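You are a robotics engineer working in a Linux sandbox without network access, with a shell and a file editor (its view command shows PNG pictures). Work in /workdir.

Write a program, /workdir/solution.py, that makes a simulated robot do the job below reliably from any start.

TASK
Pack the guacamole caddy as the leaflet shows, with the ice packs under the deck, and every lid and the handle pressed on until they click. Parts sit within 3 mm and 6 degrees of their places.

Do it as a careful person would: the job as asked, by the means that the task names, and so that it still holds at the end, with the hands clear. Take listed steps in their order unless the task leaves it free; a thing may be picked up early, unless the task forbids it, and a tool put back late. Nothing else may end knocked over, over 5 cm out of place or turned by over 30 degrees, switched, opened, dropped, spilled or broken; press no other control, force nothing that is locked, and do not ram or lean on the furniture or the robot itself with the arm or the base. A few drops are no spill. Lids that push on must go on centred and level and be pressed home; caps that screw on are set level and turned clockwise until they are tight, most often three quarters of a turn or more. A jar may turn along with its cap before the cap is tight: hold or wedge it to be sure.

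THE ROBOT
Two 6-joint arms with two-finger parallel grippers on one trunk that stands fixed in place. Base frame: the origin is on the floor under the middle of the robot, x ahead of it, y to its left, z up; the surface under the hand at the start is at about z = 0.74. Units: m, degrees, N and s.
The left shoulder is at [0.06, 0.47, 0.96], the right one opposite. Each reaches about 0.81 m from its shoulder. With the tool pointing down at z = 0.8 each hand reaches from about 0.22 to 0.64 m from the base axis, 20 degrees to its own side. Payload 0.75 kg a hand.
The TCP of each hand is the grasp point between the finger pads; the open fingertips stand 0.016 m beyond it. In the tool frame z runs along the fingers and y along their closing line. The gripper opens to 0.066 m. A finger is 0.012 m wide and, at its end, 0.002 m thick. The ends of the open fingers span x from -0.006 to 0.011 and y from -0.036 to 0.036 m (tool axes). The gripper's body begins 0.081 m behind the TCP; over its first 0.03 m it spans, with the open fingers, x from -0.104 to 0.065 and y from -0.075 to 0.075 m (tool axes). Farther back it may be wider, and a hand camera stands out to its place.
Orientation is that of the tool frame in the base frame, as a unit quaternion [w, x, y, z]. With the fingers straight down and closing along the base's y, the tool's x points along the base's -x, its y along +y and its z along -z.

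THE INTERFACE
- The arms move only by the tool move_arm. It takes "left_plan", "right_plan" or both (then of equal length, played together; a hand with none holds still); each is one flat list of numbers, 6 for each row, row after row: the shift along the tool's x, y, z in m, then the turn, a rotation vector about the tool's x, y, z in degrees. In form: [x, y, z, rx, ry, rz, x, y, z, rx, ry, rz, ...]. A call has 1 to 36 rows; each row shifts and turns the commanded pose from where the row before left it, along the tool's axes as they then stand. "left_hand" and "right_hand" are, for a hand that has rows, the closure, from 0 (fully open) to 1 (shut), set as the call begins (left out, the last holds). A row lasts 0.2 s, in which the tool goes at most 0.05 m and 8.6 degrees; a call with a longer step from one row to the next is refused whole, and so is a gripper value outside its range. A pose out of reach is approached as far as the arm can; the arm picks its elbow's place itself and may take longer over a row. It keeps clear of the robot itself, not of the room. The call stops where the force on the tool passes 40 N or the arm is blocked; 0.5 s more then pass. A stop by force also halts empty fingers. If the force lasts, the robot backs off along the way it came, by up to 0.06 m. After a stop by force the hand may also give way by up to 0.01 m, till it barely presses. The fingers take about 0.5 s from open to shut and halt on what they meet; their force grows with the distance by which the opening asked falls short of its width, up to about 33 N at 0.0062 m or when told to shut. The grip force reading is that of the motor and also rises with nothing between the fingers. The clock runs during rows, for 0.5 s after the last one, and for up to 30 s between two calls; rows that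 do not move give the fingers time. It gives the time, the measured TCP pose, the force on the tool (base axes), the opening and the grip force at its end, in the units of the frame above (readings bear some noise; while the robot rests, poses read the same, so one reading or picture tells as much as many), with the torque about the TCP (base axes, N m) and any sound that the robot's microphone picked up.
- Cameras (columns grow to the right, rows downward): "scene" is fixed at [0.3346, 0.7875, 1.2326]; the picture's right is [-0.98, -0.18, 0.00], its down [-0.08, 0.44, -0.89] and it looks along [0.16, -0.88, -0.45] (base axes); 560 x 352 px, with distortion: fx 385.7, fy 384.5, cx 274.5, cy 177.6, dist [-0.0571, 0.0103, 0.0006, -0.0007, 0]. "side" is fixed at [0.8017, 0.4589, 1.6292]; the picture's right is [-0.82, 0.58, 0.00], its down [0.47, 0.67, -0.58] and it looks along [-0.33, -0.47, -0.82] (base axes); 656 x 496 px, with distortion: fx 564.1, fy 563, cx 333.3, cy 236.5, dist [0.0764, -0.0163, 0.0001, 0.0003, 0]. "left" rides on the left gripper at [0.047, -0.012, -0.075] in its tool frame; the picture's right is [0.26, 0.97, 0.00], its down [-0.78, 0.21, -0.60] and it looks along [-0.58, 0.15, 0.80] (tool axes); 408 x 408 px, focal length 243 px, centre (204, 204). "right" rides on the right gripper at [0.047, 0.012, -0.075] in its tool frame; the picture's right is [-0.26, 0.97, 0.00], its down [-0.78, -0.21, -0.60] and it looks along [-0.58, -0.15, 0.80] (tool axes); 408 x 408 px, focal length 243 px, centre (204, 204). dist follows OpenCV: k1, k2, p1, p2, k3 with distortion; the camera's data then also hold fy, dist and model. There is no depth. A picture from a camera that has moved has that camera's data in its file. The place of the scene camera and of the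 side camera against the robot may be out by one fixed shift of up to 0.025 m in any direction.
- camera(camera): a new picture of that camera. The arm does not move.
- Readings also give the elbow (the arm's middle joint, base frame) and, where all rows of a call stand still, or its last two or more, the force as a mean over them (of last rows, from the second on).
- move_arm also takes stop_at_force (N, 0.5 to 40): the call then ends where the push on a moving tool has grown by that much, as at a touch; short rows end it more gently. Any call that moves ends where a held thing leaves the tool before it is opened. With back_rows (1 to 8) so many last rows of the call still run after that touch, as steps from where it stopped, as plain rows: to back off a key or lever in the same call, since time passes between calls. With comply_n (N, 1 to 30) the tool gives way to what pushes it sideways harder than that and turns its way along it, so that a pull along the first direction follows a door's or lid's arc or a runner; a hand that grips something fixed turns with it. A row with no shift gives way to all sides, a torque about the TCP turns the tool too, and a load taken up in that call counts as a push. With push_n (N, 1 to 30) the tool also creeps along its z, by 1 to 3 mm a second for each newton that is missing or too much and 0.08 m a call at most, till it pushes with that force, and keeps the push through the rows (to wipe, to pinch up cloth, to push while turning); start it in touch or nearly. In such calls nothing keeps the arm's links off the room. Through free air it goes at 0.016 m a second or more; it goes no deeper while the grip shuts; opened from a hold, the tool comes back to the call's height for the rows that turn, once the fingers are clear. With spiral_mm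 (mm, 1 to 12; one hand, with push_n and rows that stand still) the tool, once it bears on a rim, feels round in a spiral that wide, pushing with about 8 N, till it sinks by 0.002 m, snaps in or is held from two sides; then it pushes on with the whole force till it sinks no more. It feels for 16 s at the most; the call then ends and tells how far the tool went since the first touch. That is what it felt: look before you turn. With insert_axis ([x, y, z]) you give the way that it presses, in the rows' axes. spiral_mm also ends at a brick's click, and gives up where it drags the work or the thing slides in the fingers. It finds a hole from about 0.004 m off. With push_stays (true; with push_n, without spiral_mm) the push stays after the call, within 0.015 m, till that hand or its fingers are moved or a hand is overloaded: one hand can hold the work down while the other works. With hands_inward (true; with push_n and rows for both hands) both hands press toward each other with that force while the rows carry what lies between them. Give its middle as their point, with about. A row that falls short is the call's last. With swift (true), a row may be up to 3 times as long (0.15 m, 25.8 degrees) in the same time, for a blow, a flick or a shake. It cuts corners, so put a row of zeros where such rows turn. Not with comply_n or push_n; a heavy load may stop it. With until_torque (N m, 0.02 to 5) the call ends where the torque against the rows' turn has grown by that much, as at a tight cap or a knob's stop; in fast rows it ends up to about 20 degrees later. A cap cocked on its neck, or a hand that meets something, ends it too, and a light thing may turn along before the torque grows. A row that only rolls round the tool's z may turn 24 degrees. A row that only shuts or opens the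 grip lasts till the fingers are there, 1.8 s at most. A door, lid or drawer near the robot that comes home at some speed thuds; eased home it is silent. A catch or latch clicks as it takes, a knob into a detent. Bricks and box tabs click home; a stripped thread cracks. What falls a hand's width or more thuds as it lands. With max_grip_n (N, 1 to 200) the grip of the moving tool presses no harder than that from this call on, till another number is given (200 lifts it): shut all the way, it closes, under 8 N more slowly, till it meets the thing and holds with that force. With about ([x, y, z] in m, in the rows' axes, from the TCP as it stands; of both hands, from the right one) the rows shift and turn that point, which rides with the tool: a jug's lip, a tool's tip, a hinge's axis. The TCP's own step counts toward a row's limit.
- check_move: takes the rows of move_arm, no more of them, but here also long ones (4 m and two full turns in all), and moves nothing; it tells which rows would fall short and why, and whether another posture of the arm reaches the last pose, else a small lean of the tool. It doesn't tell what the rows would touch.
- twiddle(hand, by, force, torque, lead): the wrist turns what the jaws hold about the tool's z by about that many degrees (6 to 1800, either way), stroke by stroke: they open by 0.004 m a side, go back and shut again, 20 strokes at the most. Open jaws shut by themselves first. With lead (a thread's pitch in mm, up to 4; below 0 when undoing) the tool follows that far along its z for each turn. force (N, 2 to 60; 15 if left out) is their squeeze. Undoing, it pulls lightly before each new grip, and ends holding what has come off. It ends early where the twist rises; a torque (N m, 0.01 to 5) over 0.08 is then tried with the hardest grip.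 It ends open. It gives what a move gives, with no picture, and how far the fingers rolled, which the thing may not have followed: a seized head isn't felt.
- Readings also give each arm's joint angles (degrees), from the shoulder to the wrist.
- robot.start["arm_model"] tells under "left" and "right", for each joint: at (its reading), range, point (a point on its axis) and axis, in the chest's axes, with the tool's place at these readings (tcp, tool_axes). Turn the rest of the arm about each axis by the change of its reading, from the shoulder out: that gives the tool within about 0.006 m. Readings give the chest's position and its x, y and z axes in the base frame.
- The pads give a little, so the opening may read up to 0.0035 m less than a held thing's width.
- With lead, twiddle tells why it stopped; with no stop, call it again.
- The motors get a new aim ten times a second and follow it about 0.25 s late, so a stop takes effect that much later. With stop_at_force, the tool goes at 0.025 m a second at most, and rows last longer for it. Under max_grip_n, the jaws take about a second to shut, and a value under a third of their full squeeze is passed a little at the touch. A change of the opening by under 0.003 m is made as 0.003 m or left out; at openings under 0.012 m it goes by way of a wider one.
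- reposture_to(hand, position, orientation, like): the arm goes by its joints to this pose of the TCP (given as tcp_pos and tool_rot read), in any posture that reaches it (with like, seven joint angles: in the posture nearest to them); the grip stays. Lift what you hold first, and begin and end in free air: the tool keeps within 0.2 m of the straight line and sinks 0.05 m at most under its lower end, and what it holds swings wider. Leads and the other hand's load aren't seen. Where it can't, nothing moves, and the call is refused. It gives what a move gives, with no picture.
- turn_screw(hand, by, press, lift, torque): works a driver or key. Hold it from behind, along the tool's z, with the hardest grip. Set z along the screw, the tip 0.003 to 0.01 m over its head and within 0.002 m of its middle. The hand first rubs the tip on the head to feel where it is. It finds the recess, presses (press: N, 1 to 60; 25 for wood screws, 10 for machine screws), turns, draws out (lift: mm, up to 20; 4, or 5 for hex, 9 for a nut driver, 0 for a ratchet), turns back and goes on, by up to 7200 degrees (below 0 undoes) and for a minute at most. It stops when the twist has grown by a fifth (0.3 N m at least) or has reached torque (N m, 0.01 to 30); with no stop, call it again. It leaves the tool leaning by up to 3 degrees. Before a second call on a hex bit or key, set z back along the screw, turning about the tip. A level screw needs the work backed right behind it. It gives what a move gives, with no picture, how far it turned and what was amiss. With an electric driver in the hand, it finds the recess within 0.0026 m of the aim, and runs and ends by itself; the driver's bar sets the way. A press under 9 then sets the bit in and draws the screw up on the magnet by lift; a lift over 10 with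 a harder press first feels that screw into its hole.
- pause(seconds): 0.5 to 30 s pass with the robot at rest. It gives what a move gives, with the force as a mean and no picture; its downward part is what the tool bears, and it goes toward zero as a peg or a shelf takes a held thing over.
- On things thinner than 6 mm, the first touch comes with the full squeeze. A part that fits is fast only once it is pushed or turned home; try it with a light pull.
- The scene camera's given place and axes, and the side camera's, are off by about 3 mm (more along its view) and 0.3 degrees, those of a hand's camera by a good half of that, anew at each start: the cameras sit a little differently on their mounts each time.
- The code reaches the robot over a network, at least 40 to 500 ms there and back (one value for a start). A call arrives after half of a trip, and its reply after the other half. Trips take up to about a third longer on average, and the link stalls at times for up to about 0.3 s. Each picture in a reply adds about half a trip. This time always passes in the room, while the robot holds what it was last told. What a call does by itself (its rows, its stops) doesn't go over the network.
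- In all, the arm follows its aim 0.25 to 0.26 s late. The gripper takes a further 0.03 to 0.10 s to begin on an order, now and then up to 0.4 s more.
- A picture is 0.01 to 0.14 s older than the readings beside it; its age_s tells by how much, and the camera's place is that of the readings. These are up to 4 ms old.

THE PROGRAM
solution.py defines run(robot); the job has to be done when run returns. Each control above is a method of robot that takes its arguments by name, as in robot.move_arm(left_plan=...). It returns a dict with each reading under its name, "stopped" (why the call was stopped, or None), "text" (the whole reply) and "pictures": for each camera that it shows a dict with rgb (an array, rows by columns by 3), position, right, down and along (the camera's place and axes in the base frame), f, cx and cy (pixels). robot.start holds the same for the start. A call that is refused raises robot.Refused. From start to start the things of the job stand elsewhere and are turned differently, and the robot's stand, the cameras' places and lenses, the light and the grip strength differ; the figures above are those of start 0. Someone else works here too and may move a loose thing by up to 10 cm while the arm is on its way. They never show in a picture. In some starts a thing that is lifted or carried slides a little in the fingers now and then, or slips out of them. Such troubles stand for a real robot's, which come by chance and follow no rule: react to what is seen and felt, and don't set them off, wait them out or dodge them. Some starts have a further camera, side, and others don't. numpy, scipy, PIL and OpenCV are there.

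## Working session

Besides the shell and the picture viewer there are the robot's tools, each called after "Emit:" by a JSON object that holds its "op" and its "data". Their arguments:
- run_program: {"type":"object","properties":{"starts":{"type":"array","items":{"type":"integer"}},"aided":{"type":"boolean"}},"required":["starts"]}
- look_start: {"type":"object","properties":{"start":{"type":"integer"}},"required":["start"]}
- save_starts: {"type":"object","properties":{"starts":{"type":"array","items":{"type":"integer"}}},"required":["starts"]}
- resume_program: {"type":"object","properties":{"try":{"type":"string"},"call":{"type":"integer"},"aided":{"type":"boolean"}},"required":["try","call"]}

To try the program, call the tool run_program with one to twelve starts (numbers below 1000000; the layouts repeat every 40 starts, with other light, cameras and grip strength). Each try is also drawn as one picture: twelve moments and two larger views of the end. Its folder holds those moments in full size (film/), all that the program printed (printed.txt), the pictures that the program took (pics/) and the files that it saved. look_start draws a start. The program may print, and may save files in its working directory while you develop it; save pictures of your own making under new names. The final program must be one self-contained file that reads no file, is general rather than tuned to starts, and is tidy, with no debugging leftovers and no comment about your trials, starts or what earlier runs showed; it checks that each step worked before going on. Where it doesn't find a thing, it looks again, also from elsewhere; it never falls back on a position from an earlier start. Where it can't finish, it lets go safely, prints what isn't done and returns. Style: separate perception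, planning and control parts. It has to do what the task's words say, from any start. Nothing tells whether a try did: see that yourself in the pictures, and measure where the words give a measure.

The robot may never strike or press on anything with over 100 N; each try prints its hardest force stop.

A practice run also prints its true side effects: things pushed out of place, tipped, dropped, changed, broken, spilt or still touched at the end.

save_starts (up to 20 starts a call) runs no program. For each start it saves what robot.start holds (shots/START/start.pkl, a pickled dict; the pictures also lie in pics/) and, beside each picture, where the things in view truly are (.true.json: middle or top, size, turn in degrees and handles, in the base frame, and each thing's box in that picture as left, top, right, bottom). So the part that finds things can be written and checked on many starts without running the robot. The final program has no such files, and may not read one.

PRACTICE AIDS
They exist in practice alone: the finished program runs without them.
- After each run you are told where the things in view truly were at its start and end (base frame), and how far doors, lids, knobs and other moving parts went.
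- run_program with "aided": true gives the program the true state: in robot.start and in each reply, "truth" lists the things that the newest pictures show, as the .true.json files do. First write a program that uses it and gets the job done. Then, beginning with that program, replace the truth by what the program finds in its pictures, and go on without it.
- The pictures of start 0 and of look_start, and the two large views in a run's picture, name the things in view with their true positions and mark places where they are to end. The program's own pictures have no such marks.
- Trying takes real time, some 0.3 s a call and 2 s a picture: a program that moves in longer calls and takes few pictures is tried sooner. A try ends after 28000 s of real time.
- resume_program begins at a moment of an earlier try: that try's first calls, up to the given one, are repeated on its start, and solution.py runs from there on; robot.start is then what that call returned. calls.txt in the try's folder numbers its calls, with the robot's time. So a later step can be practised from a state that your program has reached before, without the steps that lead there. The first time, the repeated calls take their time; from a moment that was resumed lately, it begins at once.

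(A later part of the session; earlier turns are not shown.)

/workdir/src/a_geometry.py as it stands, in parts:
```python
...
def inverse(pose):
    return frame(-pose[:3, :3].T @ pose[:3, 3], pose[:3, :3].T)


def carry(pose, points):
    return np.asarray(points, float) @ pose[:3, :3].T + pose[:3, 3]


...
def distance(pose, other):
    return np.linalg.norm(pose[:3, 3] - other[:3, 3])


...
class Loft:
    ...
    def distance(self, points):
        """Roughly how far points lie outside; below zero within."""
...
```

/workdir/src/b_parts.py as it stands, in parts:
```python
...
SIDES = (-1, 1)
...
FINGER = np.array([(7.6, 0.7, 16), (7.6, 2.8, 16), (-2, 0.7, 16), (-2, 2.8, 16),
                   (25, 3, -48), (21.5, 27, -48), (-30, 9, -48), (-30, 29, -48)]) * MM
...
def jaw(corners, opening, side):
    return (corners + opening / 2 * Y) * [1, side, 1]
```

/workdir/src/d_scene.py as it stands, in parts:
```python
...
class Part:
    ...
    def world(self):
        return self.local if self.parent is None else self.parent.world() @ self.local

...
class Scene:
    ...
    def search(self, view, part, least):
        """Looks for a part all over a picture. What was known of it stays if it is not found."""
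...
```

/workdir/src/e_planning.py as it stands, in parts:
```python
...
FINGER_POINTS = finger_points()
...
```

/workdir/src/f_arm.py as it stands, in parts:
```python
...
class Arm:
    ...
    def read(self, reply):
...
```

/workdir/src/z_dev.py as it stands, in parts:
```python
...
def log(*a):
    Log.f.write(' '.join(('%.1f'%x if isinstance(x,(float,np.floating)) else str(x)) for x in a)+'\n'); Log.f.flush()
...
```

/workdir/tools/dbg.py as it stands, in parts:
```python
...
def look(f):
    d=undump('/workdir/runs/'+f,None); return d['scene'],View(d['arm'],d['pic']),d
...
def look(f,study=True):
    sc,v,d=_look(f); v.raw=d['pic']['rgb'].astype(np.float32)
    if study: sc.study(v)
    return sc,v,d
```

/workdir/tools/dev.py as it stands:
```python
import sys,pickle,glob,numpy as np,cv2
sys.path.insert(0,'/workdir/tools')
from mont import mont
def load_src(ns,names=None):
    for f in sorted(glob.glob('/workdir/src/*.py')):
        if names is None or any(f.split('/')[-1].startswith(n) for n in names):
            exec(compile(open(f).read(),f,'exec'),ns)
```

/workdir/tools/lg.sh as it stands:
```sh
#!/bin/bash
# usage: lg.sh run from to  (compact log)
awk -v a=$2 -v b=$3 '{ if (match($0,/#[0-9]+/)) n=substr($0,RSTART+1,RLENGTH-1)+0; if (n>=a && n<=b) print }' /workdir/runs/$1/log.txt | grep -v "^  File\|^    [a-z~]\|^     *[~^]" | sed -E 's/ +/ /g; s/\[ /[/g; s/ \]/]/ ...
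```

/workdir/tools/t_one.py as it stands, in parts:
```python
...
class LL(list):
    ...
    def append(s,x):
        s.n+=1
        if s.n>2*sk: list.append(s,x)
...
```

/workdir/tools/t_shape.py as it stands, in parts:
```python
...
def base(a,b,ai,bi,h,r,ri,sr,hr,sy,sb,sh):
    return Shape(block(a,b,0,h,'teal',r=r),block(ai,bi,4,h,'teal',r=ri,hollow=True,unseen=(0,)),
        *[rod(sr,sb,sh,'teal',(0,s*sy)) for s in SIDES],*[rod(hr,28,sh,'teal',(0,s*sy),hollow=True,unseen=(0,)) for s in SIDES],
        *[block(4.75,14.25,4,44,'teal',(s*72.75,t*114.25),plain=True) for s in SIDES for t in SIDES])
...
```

View /workdir/view/a.png

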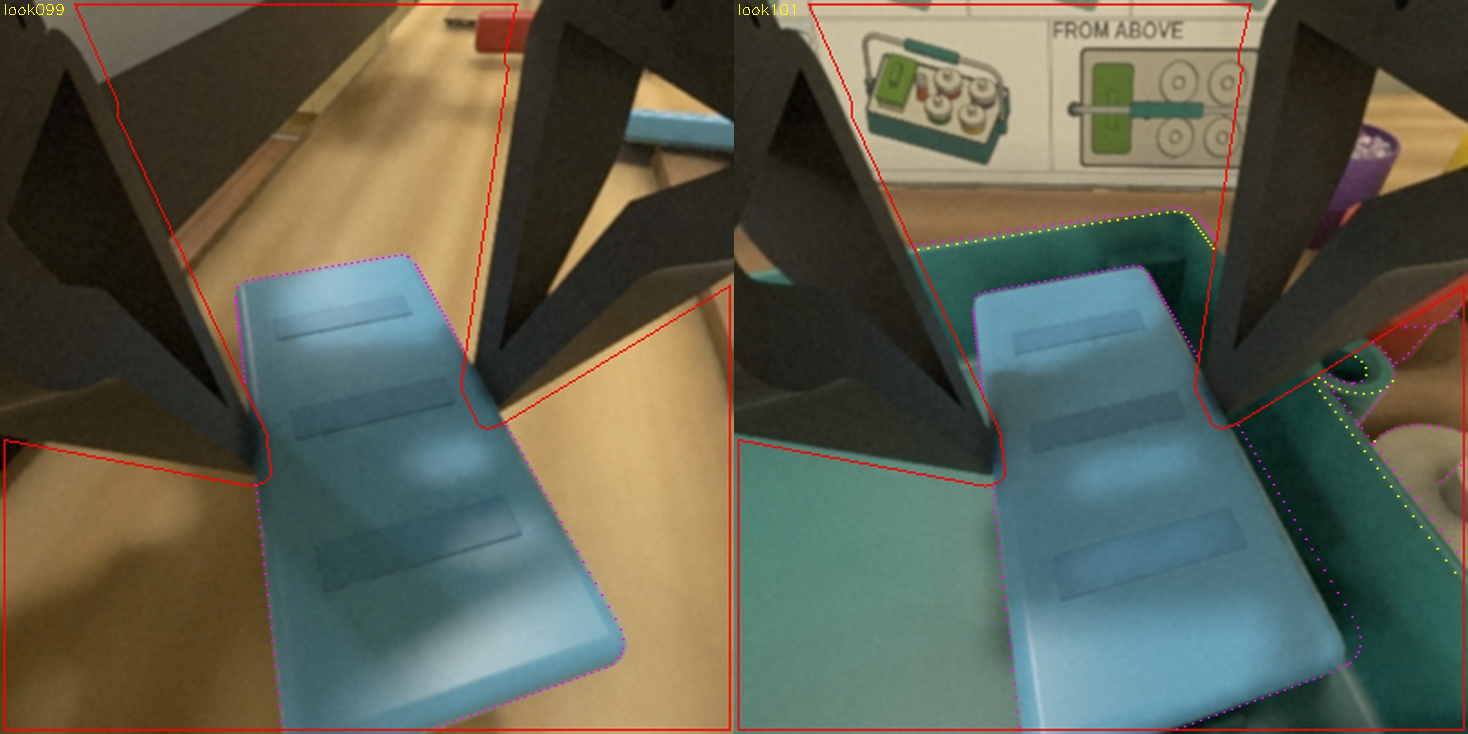

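```bash
cd /workdir && cat > tools/ins.py <<'E'
import sys,re
# usage: ins.py run kind [max]: per insert, in-hand fits and errors
L=open('/workdir/runs/%s/log.txt'%sys.argv[1]).read().split('\n'); k=sys.argv[2][:3]; mx=int(sys.argv[3]) if len(sys.argv)>3 else 8
on=False;n=0
sq=lambda s:re.sub(r'\s+',' ',s).replace('[ ','[').replace(' ]',']')
for i,l in enumerate(L):
    if ' take ' in l: on=' take '+sys.argv[2] in l; n=0; on and print('\n'+sq(l),end=' ')
    if not on: continue
    if 'inhand' in l and n<mx:
        n+=1; f=re.search(k+r':\d+/([\d.]+)',l); e=re.search(k+r'\[(.*?)\](t\d+/\d+)?',L[i+1]); b=re.search(r'bas\[(.*?)\]',L[i+1])
        d=''
        if e:
            v=[int(x) for x in e.group(1).split()]; w=[int(x) for x in b.group(1).split()] if b else None
            d=(','.join(str(x-y) for x,y in zip(v,w)) if w else 'z%d'%v[2])+(e.group(2) or '')
        print(l.split()[0]+l.split()[2][0].upper(),f and f.group(1),d,end=' | ')
    if 'SINK' in l and n<mx: print('SINK',*l.split()[4::2],end=' | ')
    if 'TROUBLE' in l: print(sq(l)[:50],end=' ')
print()
E
for s in 1 3 4 5 6 7; do echo "== $s"; python tools/ins.py 020_start$s ice 5; done | grep -v '^$' | cut -c1-250
```

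```text
== 1
#77 t167 take ice left(0, 0)/h90/p0/c2.3 #88L 0.94 z0 | #90L 0.94 -1,1,0 | SINK 1.3 1.6 1.4 | 
#96 t205 take ice right(0, 0)/h90/p5/c6.5 #106R 0.95 z0 | #108R 0.93 0,-1,-1t1/1 | #114R 0.90 -2,0,-1t0/1 | #119R 0.91 -2,0,0t1/1 | #124R 0.91 -2,0,-1 | #216 TROUBLE the ice sticks 6 mm above its place #314 TROUBLE the ice sticks 6 mm above its place
#325 t510 take ice right(0, 0)/h90/p0/c6.1 #334R 0.94 z1 | #336R 0.92 -3,0,1t1/1 | #342R 0.90 -2,0,1t0/1 | SINK 0.5 2.1 5.6 | #349R 0.90 -4,0,1t1/1 | SINK 0.3 0.4 3.9 | #355R 0.89 -3,0,1t2/2 | #408 TROUBLE the ice sticks 5 mm above its place 
#430 t650 take ice left(0, 0)/h90/p0/c2.2 #440L 0.81 z0 | #442L 0.95 z0 | SINK 1.4 1.1 0.8 | 
#448 t686 take ice right(0, 0)/h90/p21/c7.8 #459R 0.91 z-1t1/0 | #461R 0.89 3,1,-1t0/1 | #467R 0.43  | #471R 0.80 4,1,-1t0/2 | SINK 0.5 2.7 6.4 | #479R 0.81 5,1,-1t0/1 | 
== 3
#64 t150 take ice left(0, 0)/h90/p0/c2.5 #74L 0.95 0,2,-1 | #76L 0.96 z1t0/1 | SINK 1.7 1.1 1.5 | 
#82 t189 take ice right(0, 0)/h90/p10/c7.1 #94R 0.95 z0 | #96R 0.94 1,0,1 | #101R 0.93 0,0,1t1/1 | #105R 0.93 0,0,1t1/1 | #108R 0.93 0,0,0 | 
#114 t241 take ice left(0, 0)/h90/p0/c2.7 #125L 0.92 z0 | #127L 0.95 z0t0/1 | SINK 1.9 1.8 1.2 | 
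#133 t282 take ice right(0, 0)/h90/p21/c7.6 #143R 0.94 -1,2,-1 | #145R 0.94 0,0,0 | #149R 0.91 0,0,-1 | SINK 0.3 0.6 0.4 | 
== 4
#69 t157 take ice left(0, 0)/h90/p0/c2.1 #79L 0.95 z0 | #81L 0.54  | SINK 0.2 1.2 0.5 | 
#87 t196 take ice right(0, 0)/h90/p5/c6.5 #98R 0.96 z-1 | #100R 0.93 -1,1,1 | #105R 0.90 0,0,1 | SINK 0.6 1.8 8.2 | #111R 0.90 -1,0,1 | SINK 0.5 2.9 4.5 | #117R 0.90 0,0,1t1/1 | #175 TROUBLE the ice sticks 6 mm above its place 
#204 t374 take ice left(0, 0)/h90/p0/c2.3 #214L 0.85 1,2,-1 | #216L 0.95 z1 | SINK 1.2 1.1 0.6 | 
#222 t411 take ice right(0, 0)/h90/p21/c8.1 #232R 0.93 z0 | #234R 0.93 -2,0,0t1/1 | #238R 0.89 -1,0,0t1/1 | SINK 0.3 3.1 3.8 | #247R 0.90 -1,-2,0t3/3 | SINK 0.6 1.6 5.6 | #251R 0.90 -2,-2,0 | 
== 5
#92 t237 take ice left(0, 0)/h90/p0/c2.5 #102 TROUBLE the ice left the fingers 
#102 t265 take ice left(0, 0)/h90/p0/c2.2 #111L 0.95 z1 | #113L 0.96 z1 | SINK 1.0 1.7 1.7 | 
#122 t306 take ice right(0, 0)/h90/p5/c6.2 #133R 0.95 z2 | #135R 0.93 1,1,0 | #139R 0.92 1,1,0 | SINK 0.1 2.3 4.2 | #145R 0.92 1,1,0t0/1 | #150R 0.91 1,1,0t0/1 | 
#156 t369 take ice left(0, 0)/h90/p0/c2.5 #166L 0.96 z0 | #168L 0.95 z2t1/1 | SINK 0.5 1.5 2.6 | 
#176 t412 take ice right(0, 0)/h90/p21/c7.9 #188R 0.92 z1 | #190R 0.91 1,0,-1t0/1 | #193R 0.88 1,0,-1t0/1 | SINK 0.4 2.4 5.2 | #200R 0.89 1,0,-1t0/1 | SINK 0.5 0.6 0.5 | 
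== 6
#65 t168 take ice left(0, 0)/h90/p10/c3.9 #75L 0.93 -1,1,1t1/0 | #77L 0.49  | SINK 2.6 1.3 0.3 | 
#83 t211 take ice right(0, 0)/h90/p5/c5.9 #93R 0.96 -2,0,1 | #95R 0.94 1,0,0 | #101R 0.92 0,0,0t0/1 | SINK 0.5 0.4 0.4 | 
#106 t260 take ice left(0, 0)/h90/p0/c1.8 #116L 0.96 z0t1/1 | #118L 0.96 z1 | SINK 0.3 0.7 1.0 | 
#124 t304 take ice right(0, 0)/h90/p10/c7.3 #134R 0.94 z0 | #136R 0.91 1,-1,0 | #142R 0.87 1,-1,0 | SINK 0.7 2.8 5.1 | #149R 0.90 1,0,0 | #154R 0.90 0,0,0 | 
== 7
#65 t153 take ice left(0, 0)/h90/p0/c2.1 #75L 0.95 z-1 | #77L 0.96 z-2 | SINK 1.3 1.4 -0.6 | 
#82 t191 take ice right(0, 0)/h90/p5/c5.8 #92R 0.96 z-1 | #94R 0.93 -1,-1,-1 | #100R 0.91 0,-1,0 | #105R 0.91 0,-1,-1 | #110R 0.91 0,-1,-1t0/1 | 
#159 t303 take ice left(0, 0)/h90/p5/c3.1 #163 TROUBLE the ice is not where it was 
#165 t321 take ice left(0, 0)/h90/p5/c2.9 #174L 0.83 z0 | #176L 0.96 -2,3,-2 | SINK 1.5 0.4 -0.7 | 
#181 t349 take ice right(0, 0)/h90/p15/c7.3 #192R 0.92 z-2 | #194R 0.75 0,1,-1 | #198R 0.87 1,0,-2t0/1 | #203R 0.88 1,0,-1t1/1 | SINK 0.2 3.1 5.3 | #212R 0.87 1,0,-1t0/1 | 
```

```bash
cd /workdir && cat > tools/mv.py <<'E'
from dbg import *
def moves(run):
    f=open('/workdir/runs/%s/moves.pkl'%run,'rb'); M=[]
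    while True:
        try: M.append(pickle.load(f))
        except EOFError: return M
if __name__=='__main__':
  for m in moves(sys.argv[1]):
    if int(sys.argv[2])<=m['n']<=int(sys.argv[3]):
        t=m['target'] if m['target'] is not None else m['q0']
        print(m['n'],'want',t-m['q0'],'got',m['q']-m['q0'],'lead',(m['aims'][-2]-m['q'])[1:3],'F',m['F'])
E
cd tools; python mv.py 020_start2 114 120;  python mv.py 020_start2 129 133; python mv.py 020_start4 103 107; python mv.py 020_start4 111 115; python mv.py 020_start3 107 111
```

```text
114 want [ 0.    0.1   0.    0.   -0.33  0.  ] got [-0.  -0.   0.  -0.1 -0.5  0.1] lead [-0.33 -0.44] F [-0.5 -0.2 -0.8]
115 want [0.   0.1  0.   0.   0.16 0.  ] got [ 0.01  0.06 -0.02 -0.1   0.3  -0.1 ] lead [-0.36 -0.41] F [ 1.7  0.6 -0.9]
116 want [0.   0.   0.   0.13 0.   0.  ] got [-0.04 -0.01  0.01  0.12  0.01  0.  ] lead [-1.6  -0.45] F [-2.7 -1.8 -2.2]
118 want [ 0.    0.64  0.    0.   -0.58  0.  ] got [-0.02  0.49 -0.44  0.16 -0.4  -0.16] lead [-0.24  0.  ] F [-0.7 -0.2  2.6]
119 want [ 0.    0.66  0.   -0.12  0.    0.18] got [-0.    0.11 -0.18 -0.    0.12  0.  ] lead [ 0.15 -0.26] F [-1.9 -0.3  4.7]
120 want [-0.01 -0.7   1.   -0.08 -0.24  0.14] got [-0.   -0.97  1.86 -0.1  -0.9   0.  ] lead [-2.57 -0.85] F [ 1.5  0.1 -1.9]
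129 want [ 0.    0.    0.    0.   -0.26  0.  ] got [ 0.   -0.01 -0.08  0.   -0.08  0.  ] lead [-1.58 -0.49] F [-0.2 -0.8 -0.6]
131 want [ 0.    0.64  0.    0.   -0.49  0.  ] got [ 0.02  0.52  0.05 -0.22 -0.63  0.21] lead [-0.26 -0.62] F [-5.  -2.4 -0.8]
132 want [ 0.    0.64  0.    0.1  -0.4  -0.1 ] got [-0.05  0.25 -0.35 -0.02 -0.16 -0.2 ] lead [ 0.05 -0.22] F [-2.3 -0.2  3.4]
133 want [ 0.08 -0.92  0.86  0.04  0.1   0.13] got [ 0.08 -0.53  0.48 -0.01  0.38  0.1 ] lead [-3.14  0.25] F [ 5.4  3.4 -1.4]
103 want [ 0.    0.    0.    0.   -0.25  0.  ] got [-0.   -0.02  0.03  0.   -0.11  0.  ] lead [-1.94 -0.33] F [-0.5 -0.5 -1.5]
104 want [ 0.    0.    0.    0.   -0.15  0.  ] got [-0.   -0.02 -0.02 -0.   -0.01  0.  ] lead [-1.94 -0.28] F [-0.9 -1.5 -1. ]
106 want [ 0.    0.61  0.    0.   -0.66  0.  ] got [-0.02  0.17 -0.19 -0.06 -0.48 -0.03] lead [-0.1  -0.12] F [-6.8 -3.4 -0.5]
107 want [ 0.1   0.04 -0.26 -0.17  0.78  0.14] got [ 0.02  0.2  -0.67 -0.19  1.03  0.1 ] lead [-0.69 -0.26] F [-3.2 -2.6 -1.3]
112 want [ 0.    0.61  0.   -0.11 -0.55  0.19] got [ 0.03  0.38 -0.22 -0.11 -0.51  0.14] lead [-0.31  0.06] F [-5.9 -3.9 -0.5]
113 want [0.   0.57 0.   0.   0.   0.  ] got [-0.    0.21 -0.12  0.1  -0.12  0.1 ] lead [-0.17 -0.04] F [-3.9 -3.   1. ]
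114 want [ 0.    0.61  0.   -0.16  0.    0.  ] got [ 0.08  0.1  -0.04 -0.21 -0.13  0.2 ] lead [-0.02 -0.12] F [-4.6 -3.7  1.3]
115 want [-0.08 -0.88  0.84  0.03  0.27 -0.2 ] got [ 0.02 -0.9   1.01 -0.09 -0.09  0.  ] lead [-3.37  0.01] F [ 4.1  2.9 -2. ]
107 want [ 0.   -0.22  0.    0.    0.15 -0.14] got [-0.01 -0.18 -0.08 -0.    0.21 -0.4 ] lead [-3.15 -0.22] F [ 4.8  3.  -1.9]
109 want [ 0.    0.6   0.    0.   -0.45  0.26] got [ 0.03  0.58 -0.16 -0.13 -0.21  0.51] lead [-0.61 -0.14] F [-1.9 -1.6 -0.5]
110 want [ 0.    0.52  0.    0.   -0.47 -0.14] got [-0.01  0.02  0.51 -0.   -0.9   0.  ] lead [-0.12 -0.81] F [-2.  -0.6  0.3]
111 want [ 0.    0.23  0.    0.    0.   -0.12] got [-0.04 -0.01  0.3   0.09 -0.4  -0.1 ] lead [-0.38 -0.59] F [1.7 1.1 1.9]
```

```bash
cd /workdir/tools && cat > x.py <<'E'
from dbg import *
for f in ['020_start4/look105.pkl','020_start2/look117.pkl','020_start3/look108.pkl','020_start6/look101.pkl','020_start6/look142.pkl','020_start5/look139.pkl','020_start5/look193.pkl','020_start3/look149.pkl']:
    sc,v,d=look(f); arm=v.arm; p=[p for p in sc.parts if p.parent is arm][0]; B=sc.base.world()
    loc=inverse(B)@p.world(); H=inverse(B)@arm.world()
    seatz=H.copy(); seatz[2,3]-=loc[2,3]-.004
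    out=[]
    for side in SIDES:
        P=carry(seatz,jaw(FINGER_POINTS,arm.width,side)); r=sc.base.shape.distance(P); out.append((r.min()*1000,P[r.argmin()]*1000))
    print(f,'ice',loc[:3,3]*1000,'tips z %.1f'%(carry(seatz,jaw(FINGER[:4],arm.width,1))[:,2].min()*1000-4),*['%.1f@%s'%o for o in out])
E
python x.py; cd ../runs/020_start4; python ../../tools/mont.py look105.jpg look111.jpg -c 2 -s 0.9
```

```text
020_start4/look105.pkl ice [ -0.53 -78.11  12.89] tips z 8.7 1.0@[   2.48 -125.74   56.95] 0.7@[  2.59 -31.39  57.28]
020_start2/look117.pkl ice [ -0.01 -77.97  13.83] tips z 8.8 1.2@[  -0.15 -109.07   58.17] 0.5@[  0.23 -46.09  57.47]
020_start3/look108.pkl ice [  0.36 -77.9   13.14] tips z 6.6 1.4@[ -19.96 -125.95   56.56] 1.6@[ 18.83 -29.73  58.64]
020_start6/look101.pkl ice [ -0.31 -77.64  14.31] tips z 8.8 1.0@[   0.14 -108.99   57.98] 0.6@[  0.19 -46.11  57.4 ]
020_start6/look142.pkl ice [-0.56 77.73 13.95] tips z 10.5 1.3@[-21.85  31.15  56.66] 1.3@[ 15.03 123.95  58.34]
020_start5/look139.pkl ice [ -0.13 -77.96  12.87] tips z 7.2 1.2@[  21.35 -111.17   58.15] 0.6@[ 21.3  -44.17  57.35]
020_start5/look193.pkl ice [-0.28 77.84 13.4 ] tips z 13.0 0.6@[ 7.91 28.12 57.38] 0.5@[-12.02 105.27  57.46]
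020_start3/look149.pkl ice [ 0.31 77.92 12.96] tips z 11.9 0.6@[11.05 41.52 57.42] 1.0@[ -8.22 120.24  57.99]
```

View /workdir/view/a.png

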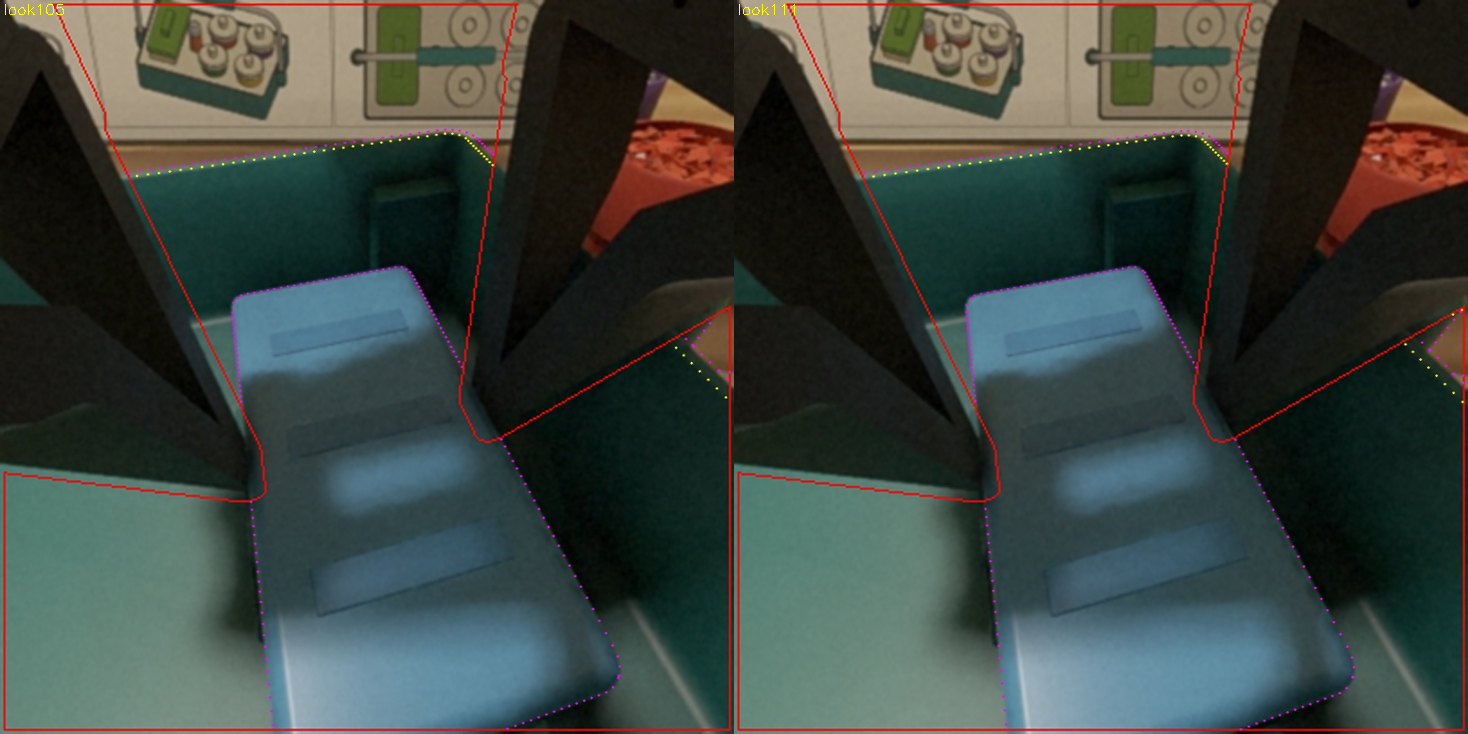

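```bash
cd /workdir && for s in 1 2 3 4 5 6 7; do echo "$s: $(grep -E 'SINK|TROUBLE' runs/020_start$s/log.txt | grep -v 'ice' | awk '{ if ($2=="TROUBLE") printf "[%s TROUBLE] ",$1; else printf "%s:%s>%s/%s ", substr($3,1,3),$5,$7,$9}')"; done;  for s in 1 2 3 5 6 7; do echo "$s: $(grep SEATED runs/020_start$s/log.txt | tr -d '[]' | awk '{printf "%s %.1f/%.1f/%.1f  ", substr($2,1,3), sqrt($3*$3+$4*$4),$5,$7}')"; done
```

```text
1: tub:1.4>0.9/1.6 cov:0.8>0.9/1.1 dec:2.2>1.9/1.0 dec:1.3>1.8/11.7 dec:2.3>3.6/11.7 dec:2.3>1.2/1.1 tub:0.6>2.1/0.8 red:0.2>0.7/-0.4 pur:0.6>0.3/-0.1 gre:0.7>0.6/0.4 yel:0.6>0.9/0.2 cov:0.5>0.2/1.3 lid:0.3>1.6/4.8 lid:0.3>2.7/3.2 lid:1.3>0.6/1.0 [#962 TROUBLE] [#965 TROUBLE] lid:3.3>2.2/18.4 lid:3.6>2.8/18.2 lid:2.9>1.5/17.5 [#1063 TROUBLE] lid:2.3>1.7/17.5 [#1120 TROUBLE] 
2: tub:2.5>1.0/0.3 cov:1.5>3.1/1.7 dec:2.3>1.9/0.3 dec:1.5>2.1/5.5 dec:1.6>0.3/-0.2 tub:1.2>4.3/30.8 tub:0.9>1.1/1.1 red:0.6>1.1/-0.5 pur:0.3>0.8/-0.0 gre:0.6>0.1/0.2 yel:0.7>0.3/0.2 cov:0.5>1.0/1.0 lid:0.4>0.8/1.4 lid:0.5>0.4/1.3 [#651 TROUBLE] lid:0.4>0.3/0.1 lid:0.8>0.8/0.4 lid:0.4>0.5/0.5 sha:0.5>0.5/0.9 han:2.2>2.6/2.4 
3: tub:2.3>0.6/1.1 cov:2.1>1.7/0.9 dec:0.7>1.8/1.4 dec:0.2>0.8/0.1 tub:0.5>0.7/0.4 red:0.3>0.2/-0.2 pur:0.6>0.3/-0.1 gre:0.7>0.7/0.2 yel:0.2>0.5/0.8 cov:0.5>1.2/0.4 lid:0.6>2.1/2.6 lid:0.5>0.5/1.3 lid:0.5>0.3/0.6 lid:0.3>0.9/0.8 [#528 TROUBLE] lid:0.3>0.1/0.7 sha:0.7>0.4/0.9 han:0.7>1.3/2.0 
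4: tub:1.7>1.2/0.6 cov:1.2>1.0/0.2 dec:0.4>1.4/0.4 dec:0.5>4.7/13.5 dec:0.9>2.5/7.7 dec:0.4>1.9/15.9 [#363 TROUBLE] [#415 TROUBLE] [#465 TROUBLE] [#515 TROUBLE] 
5: tub:0.6>2.1/1.4 cov:1.5>1.1/0.6 dec:1.4>2.7/2.3 dec:1.6>0.3/0.5 tub:0.6>0.6/1.2 red:0.2>0.3/-0.0 pur:0.5>0.7/0.3 gre:1.4>1.1/0.7 yel:1.3>0.2/-0.3 cov:0.5>1.3/0.8 lid:0.5>0.6/2.0 lid:0.3>0.3/-0.0 lid:0.7>0.3/1.2 lid:0.6>0.8/1.2 sha:0.3>1.7/1.0 [#626 TROUBLE] [#667 TROUBLE] [#707 TROUBLE] [#747 TROUBLE] 
6: tub:2.5>0.6/0.4 cov:0.7>1.9/0.2 dec:1.6>1.2/0.7 dec:0.7>1.2/0.7 tub:0.4>2.0/1.2 red:0.4>0.7/-0.1 pur:0.5>0.3/0.0 gre:0.6>0.5/0.3 yel:0.6>0.8/-0.5 cov:0.6>2.1/5.5 cov:0.6>1.0/1.0 lid:0.6>1.6/1.4 lid:0.4>1.7/0.4 lid:0.3>0.6/0.7 lid:0.1>0.2/0.6 sha:0.6>1.4/48.1 sha:0.5>0.6/0.3 han:0.4>2.5/3.0 
7: tub:1.6>1.0/0.5 cov:0.7>1.9/0.4 dec:1.5>1.5/0.2 dec:0.7>1.2/0.3 tub:0.5>0.9/0.9 red:0.6>0.3/0.2 pur:0.6>1.6/0.4 gre:0.6>0.9/0.5 yel:0.2>1.2/24.4 yel:0.4>0.4/0.4 cov:0.6>1.1/1.1 lid:0.5>0.9/3.8 lid:0.4>2.0/4.8 lid:0.4>1.9/3.6 lid:0.3>0.6/1.9 lid:0.4>0.9/1.4 lid:0.7>1.1/1.1 lid:0.7>0.6/0.4 sha:2.2>0.5/1.3 han:1.5>0.5/3.3 
1: ice 1.5/0.7/0.7  ice 1.6/-0.1/1.2  dec 1.1/0.3/0.4  tub 1.5/0.2/0.2  red 0.2/-0.5/1.0  pur 0.1/-0.1/1.5  gre 0.4/0.2/1.4  yel 1.2/-0.5/1.0  cov 0.8/0.5/0.6  lid 1.5/0.3/0.5  
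2: ice 1.0/0.3/0.5  ice 0.9/0.1/0.4  dec 0.8/-0.1/0.2  tub 1.7/0.4/0.3  red 0.8/-0.3/0.6  pur 0.8/-0.2/1.0  gre 0.6/-0.2/1.2  yel 0.7/-0.7/1.5  cov 1.0/0.3/0.5  lid 0.5/-0.3/0.8  lid 2.0/-1.4/1.9  lid 1.8/-0.5/2.5  lid 0.7/-0.5/3.1  sha 1.2/0.7/0.6  han 0.7/1.6/0.8  
3: ice 1.5/0.2/0.5  ice 0.9/0.4/0.3  dec 0.8/-0.2/0.1  tub 0.6/0.4/0.4  red 0.0/-0.6/1.3  pur 0.9/-0.2/1.2  gre 0.2/-0.7/0.9  yel 0.3/-0.5/1.8  cov 1.0/-0.6/0.5  lid 1.2/0.4/0.9  lid 0.9/0.1/0.4  lid 0.8/-0.8/0.4  lid 2.0/1.0/0.5  sha 1.6/0.6/1.2  han 1.1/0.4/0.7  
5: ice 0.9/0.2/0.3  ice 0.2/-0.3/0.8  dec 0.8/-0.1/0.2  tub 1.3/0.8/0.2  red 1.1/-0.3/1.0  pur 1.2/-0.2/1.0  gre 1.7/-1.3/0.5  yel 0.8/-1.0/1.6  cov 0.6/-0.5/0.5  lid 0.4/2.0/1.2  lid 1.1/-1.1/1.6  lid 1.8/-0.4/1.9  lid 0.8/-0.5/1.1  sha 1.2/0.8/2.1  
6: ice 0.9/0.2/0.4  ice 1.3/0.7/0.6  dec 1.1/-0.2/0.3  tub 1.1/0.5/0.3  red 0.7/-0.5/0.9  pur 0.9/-0.0/0.7  gre 0.7/-0.6/1.1  yel 1.4/-0.7/1.1  cov 2.0/-0.5/0.4  lid 0.3/-0.3/1.1  lid 0.5/-1.0/1.7  lid 0.7/-0.3/0.2  lid 0.2/-0.5/2.8  sha 1.1/0.0/0.4  han 2.4/1.6/0.8  
7: ice 1.0/-0.2/0.4  ice 1.6/-0.0/0.5  dec 0.9/-0.2/0.2  tub 1.2/0.1/0.3  red 0.2/-0.4/0.6  pur 1.5/0.3/1.3  gre 0.2/0.2/1.1  yel 0.4/-0.4/1.8  cov 0.8/-0.6/0.6  lid 1.9/-0.1/0.3  lid 0.7/-0.6/2.3  lid 0.1/-1.2/2.5  lid 1.0/-0.3/0.6  sha 1.1/1.3/0.4  han 0.7/1.5/0.7  
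```

```bash
cd /workdir && grep -n "TROUBLE" runs/020_start{1,2,3,4,5,7,8}/log.txt | grep -v "ice sticks" | cut -c6-120
```

```text
020_start1/log.txt:1699:#962 TROUBLE the lid sits 1.8 mm aside, -3.1 mm high and 4 degrees askew
020_start1/log.txt:1710:#965 TROUBLE the lid is not where it was
020_start1/log.txt:1907:#1063 TROUBLE the right hand was stopped: stopped in row 4 (right hand): the force on the t
020_start1/log.txt:2025:#1120 TROUBLE the right hand was stopped: stopped in row 4 (right hand): the force on the t
020_start2/log.txt:1142:#651 TROUBLE the lid sits 2.9 mm aside, 0.1 mm high and 2 degrees askew
020_start3/log.txt:949:#528 TROUBLE the lid sits 3.0 mm aside, 0.7 mm high and 1 degrees askew
020_start4/log.txt:659:#363 TROUBLE the deck left the fingers
020_start4/log.txt:784:#415 TROUBLE the deck is nowhere to be seen
020_start4/log.txt:907:#465 TROUBLE the deck is nowhere to be seen
020_start4/log.txt:1030:#515 TROUBLE the deck is nowhere to be seen
020_start5/log.txt:192:#102 TROUBLE the ice left the fingers
020_start5/log.txt:1141:#626 TROUBLE the handle left the fingers
020_start5/log.txt:1244:#667 TROUBLE the handle is nowhere to be seen
020_start5/log.txt:1347:#707 TROUBLE the handle is nowhere to be seen
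020_start5/log.txt:1450:#747 TROUBLE the handle is nowhere to be seen
020_start7/log.txt:290:#163 TROUBLE the ice is not where it was
020_start8/log.txt:126:#62 TROUBLE the ice is nowhere to be seen
020_start8/log.txt:205:#104 TROUBLE the base is not where it was
020_start8/log.txt:227:#113 TROUBLE the base is not where it was
020_start8/log.txt:250:#122 TROUBLE the base is not where it was
```

```bash
cd /workdir && tools/lg.sh 020_start1 945 990 190 | grep -v "trim\|lookout\|doubt"
```

```text
 #949 look right bas:127/0.80 dec:34/0.92 red:26/0.75 pur:30/0.76 lid:123/0.74 lid:112/0.70 inhand[0 0 0 0 0 0]
 err bas[2 -1 1] dec[3 -1 0] red[3 0 -1]t1/0 pur[2 -1 0] lid[3 -1 0]t1/2
 #952 SINK lid from 1.3 to 0.6 left 1.0
 #952 t1437 snap [584.6 -192.7 821.6]/az4/p1 2
 #953 press 9 moved [-0.6 -0.4 0] err [-0.6 -0.4 0 0 -0.1 0] F [-3. -1.5 4.] w 16.1
 #954 press 14 moved [-0.4 -0.3 -0.2] err [-0.4 -0.3 -0.2 0 -0.1 0] F [6.2 4. 7.4] w 16.1
 !call 955 move_arm None ['snap']
 #955 press 20 moved [-1.6 -0.4 0.2] err [-1.6 -0.4 0.2 -0.2 0.4 -0.1] F [-5.6 -3.7 -0.9] w 16.1
 -> snap True
 #955 t1444 release base
 #956 jaws 0.023 moved [-0.5 -0.6 0.5] err [-0.5 -0.6 0.5 -0.2 0.2 0] F [-1.8 -1.4 -0.1] w 23.2
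 #957 follow moved [-1.6 -1. 59.7] err [-1.6 -1. 2.2 -0.1 0.2 0.1] F [-2. -0.7 -2.1] w 23.2
#957 t1449 verify right lid seat[584.6 -192.7 821.6]
 #958 look right bas:205/0.79 dec:108/0.90 red:17/0.59 gre:24/0.82 yel:22/0.28 lid:129/0.69 lid:120/0.73 lid:13/0.89
 err bas[2 -1 1] dec[3 -2 0] gre[2 -1 0] lid[2 -1 0] lid[2 -1 0]
 recover lid lid:129/0.69 lid:125/0.73 lid:125/0.72 False [0 0 0 0 0 0]
#958 t1449 visit right lid
 #959 follow moved [-0.2 -0.7 21.5] err [-0.2 -0.7 1.5 -0.1 0.1 0] F [-8.5 -3.6 -1.4] w 23.2
 #960 jaws 0.066 moved [-0.7 -0.5 0.5] err [-0.7 -0.5 0.5 -0.1 0.2 0] F [-3.9 -2. -1.4] w 65.4
 #960 t1454 travel right [505.9 -234.7 959.1]/az28/p25
 #961 follow moved [-74.8 -39.4 20.8] err [0.8 -0.1 -4.5 -0.1 0.1 0.2] F [4.2 2.8 -0.2] w 65.4
 #962 look right bas:149/0.76 dec:109/0.74 tub:21/0.89 cov:39/0.75 red:18/0.79 pur:18/0.55 gre:74/0.68 yel:99/0.65 lid:89/0.70 lid:70/0.76 lid:47/0.79
 err bas[2 -1 1] dec[3 -1 0] tub[3 0 0] cov[2 -1 0] red[2 0 -1]t1/0 lid[2 -1 0] lid[2 -1 0]
 recover lid lid:89/0.70 lid:90/0.73 lid:88/0.75 True [4.1 0.9 -4. 1.7 -3.8 3.2]
#962 TROUBLE the lid sits 1.8 mm aside, -3.1 mm high and 4 degrees askew
== call 962 t 1456.6 packed 10 cpu 150.2
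#962 t1457 fill seat[584.2 -193.2 821.7]
#962 t1457 seek lid
#962 t1457 take lid right(0, 0)/h0/p10/c6.2
 #963 jaws 0.036 moved [-0.3 -1. -0.6] err [-0.3 -1. -0.6 0.3 0.3 0] F [2.8 0.6 -0.6] w 36.5
 #963 t1459 travel right [585.4 -193.8 909.6]/az21/p13
 #964 follow moved [77.4 43.6 -44.3] err [-1.2 1.8 0.4 -0.1 0.2 0] F [-0.8 0.1 0.8] w 36.5
 #965 look right bas:200/0.75 dec:63/0.95 red:14/0.50 pur:142/0.15 lid:130/0.70 lid:112/0.74 lid:18/0.82
 err bas[2 -1 1] dec[3 -1 0] lid[2 -1 0] lid[2 -1 0]
 recover lid lid:130/0.70 lid:130/0.70 lid:129/0.70 False [0 0 0 0 0 0]
#965 TROUBLE the lid is not where it was
== call 965 t 1461.3 packed 10 cpu 151.3
#965 t1461 fill seat[584.2 -193.2 821.7]
#965 t1461 seek lid
#965 t1461 take lid right(0, 0)/h0/p10/c4.3
 #966 jaws 0.036 moved [-0.3 -0.3 -0.3] err [-0.3 -0.3 -0.3 0 0.1 0.1] F [-0.2 -0.7 0.4] w 36.5
 #966 t1464 travel right [549. -305.6 843.2]/az30/p10
 #967 follow moved [-33.5 -114.8 -67.5] err [1.7 -1.3 -0.4 0.1 -0.3 -0.2] F [5.3 1.6 -0.7] w 36.5
 #968 look right bas:84/0.60 dec:24/0.82 yel:55/0.81 lid:81/0.74 lid:130/0.78
 err dec[3 -2 0] yel[3 1 0] lid[2 -1 0] lid[2 -1 0]t1/0
 #969 follow moved [-3.3 0.3 -40.8] err [-0.7 -0.2 1.4 -0.3 0 0.1] F [-1.2 -0.4 0.5] w 36.5
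 #970 look right bas:70/0.68 lid:67/0.91 lid:155/0.76
 err lid[2 -1 0] lid[2 -1 0]t1/0
 #971 follow moved [1.7 -0.9 -19.3] err [1.2 -1.1 2.5 -0.1 -0.2 -0.1] F [0.6 0.4 -0.1] w 36.5
 #973 jaws 0 moved [0.9 0.5 0.3] err [0.9 0.5 0.3 0.2 -0.3 -0.1] F [1.9 -0.8 3.2] w 16.1
 #974 follow moved [-0.2 1.8 45.5] err [-0.2 1.8 0.5 0.1 -0.2 0.2] F [0 -0.1 -1.3] w 16.1
 #975 look right bas:91/0.61 dec:22/0.77 yel:23/0.78 lid:68/0.83 lid:125/0.79 inhand[-0.2 0.7 -1.4 -0.9 0.8 0.1]
 err dec[3 -2 0] yel[3 1 0] lid[2 -1 0] lid[1 -1 2]t0/1
#975 t1476 insert seat[584.1 -193.4 821.6]
 #975 t1476 travel right [586. -192.7 884.6]/az33/p10
 #976 follow moved [34.9 110.3 54.1] err [-1.5 0.8 -3.6 -0.1 0.3 0] F [-4.9 -2.8 -1.4] w 16.1
 #977 look right bas:146/0.75 dec:54/0.94 red:23/0.74 pur:83/0.42 lid:141/0.73 lid:125/0.69 inhand[0 0 0 0 0 0]
 err bas[2 -2 1] dec[3 -2 0] red[2 0 -1]t1/0 lid[2 -1 0]
 recover lid lid:125/0.69 lid:126/0.58 lid:125/0.59 False [0 0 0 0 0 0]
 #978 follow moved [2.2 0.4 -13.8] err [1.1 1.5 8. 0.7 -0.8 -0.2] F [1.4 0.4 12.2] w 16.1
 #978 t1482 align purple 0.01
 #983 look right bas:123/0.77 dec:38/0.94 red:26/0.77 pur:92/0.48 lid:143/0.71 lid:127/0.68 inhand[0 0 0 0 0 0]
 err bas[2 -2 1] dec[3 -2 0] red[2 0 -1]t1/0 lid[2 -1 0]
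 recover lid lid:127/0.68 lid:126/0.56 lid:110/0.68 False [0 0 0 0 0 0]
 #988 look right bas:125/0.75 dec:42/0.95 red:26/0.79 pur:97/0.43 lid:144/0.71 lid:128/0.69 inhand[0 0 0 0 0 0]
 err bas[2 -2 1] dec[2 -2 0] red[2 0 -1]t1/0 lid[2 -1 0]
 recover lid lid:128/0.69 lid:128/0.56 lid:112/0.67 False [0 0 0 0 0 0]
```

```bash
cd /workdir && ls runs/020_start1/look9[56]*.jpg runs/020_start2/look6[45]*.jpg runs/020_start3/look52*.jpg
```

```text
runs/020_start1/look958.jpg
runs/020_start1/look962.jpg
runs/020_start1/look965.jpg
runs/020_start1/look968.jpg
runs/020_start2/look647.jpg
runs/020_start2/look651.jpg
runs/020_start2/look654.jpg
runs/020_start2/look656.jpg
runs/020_start3/look524.jpg
runs/020_start3/look528.jpg
```

```bash
cd /workdir/runs && python ../tools/mont.py 020_start1/look958.jpg 020_start1/look962.jpg 020_start3/look524.jpg 020_start3/look528.jpg -c 2 -s 0.9
```

```text
(no output)
```

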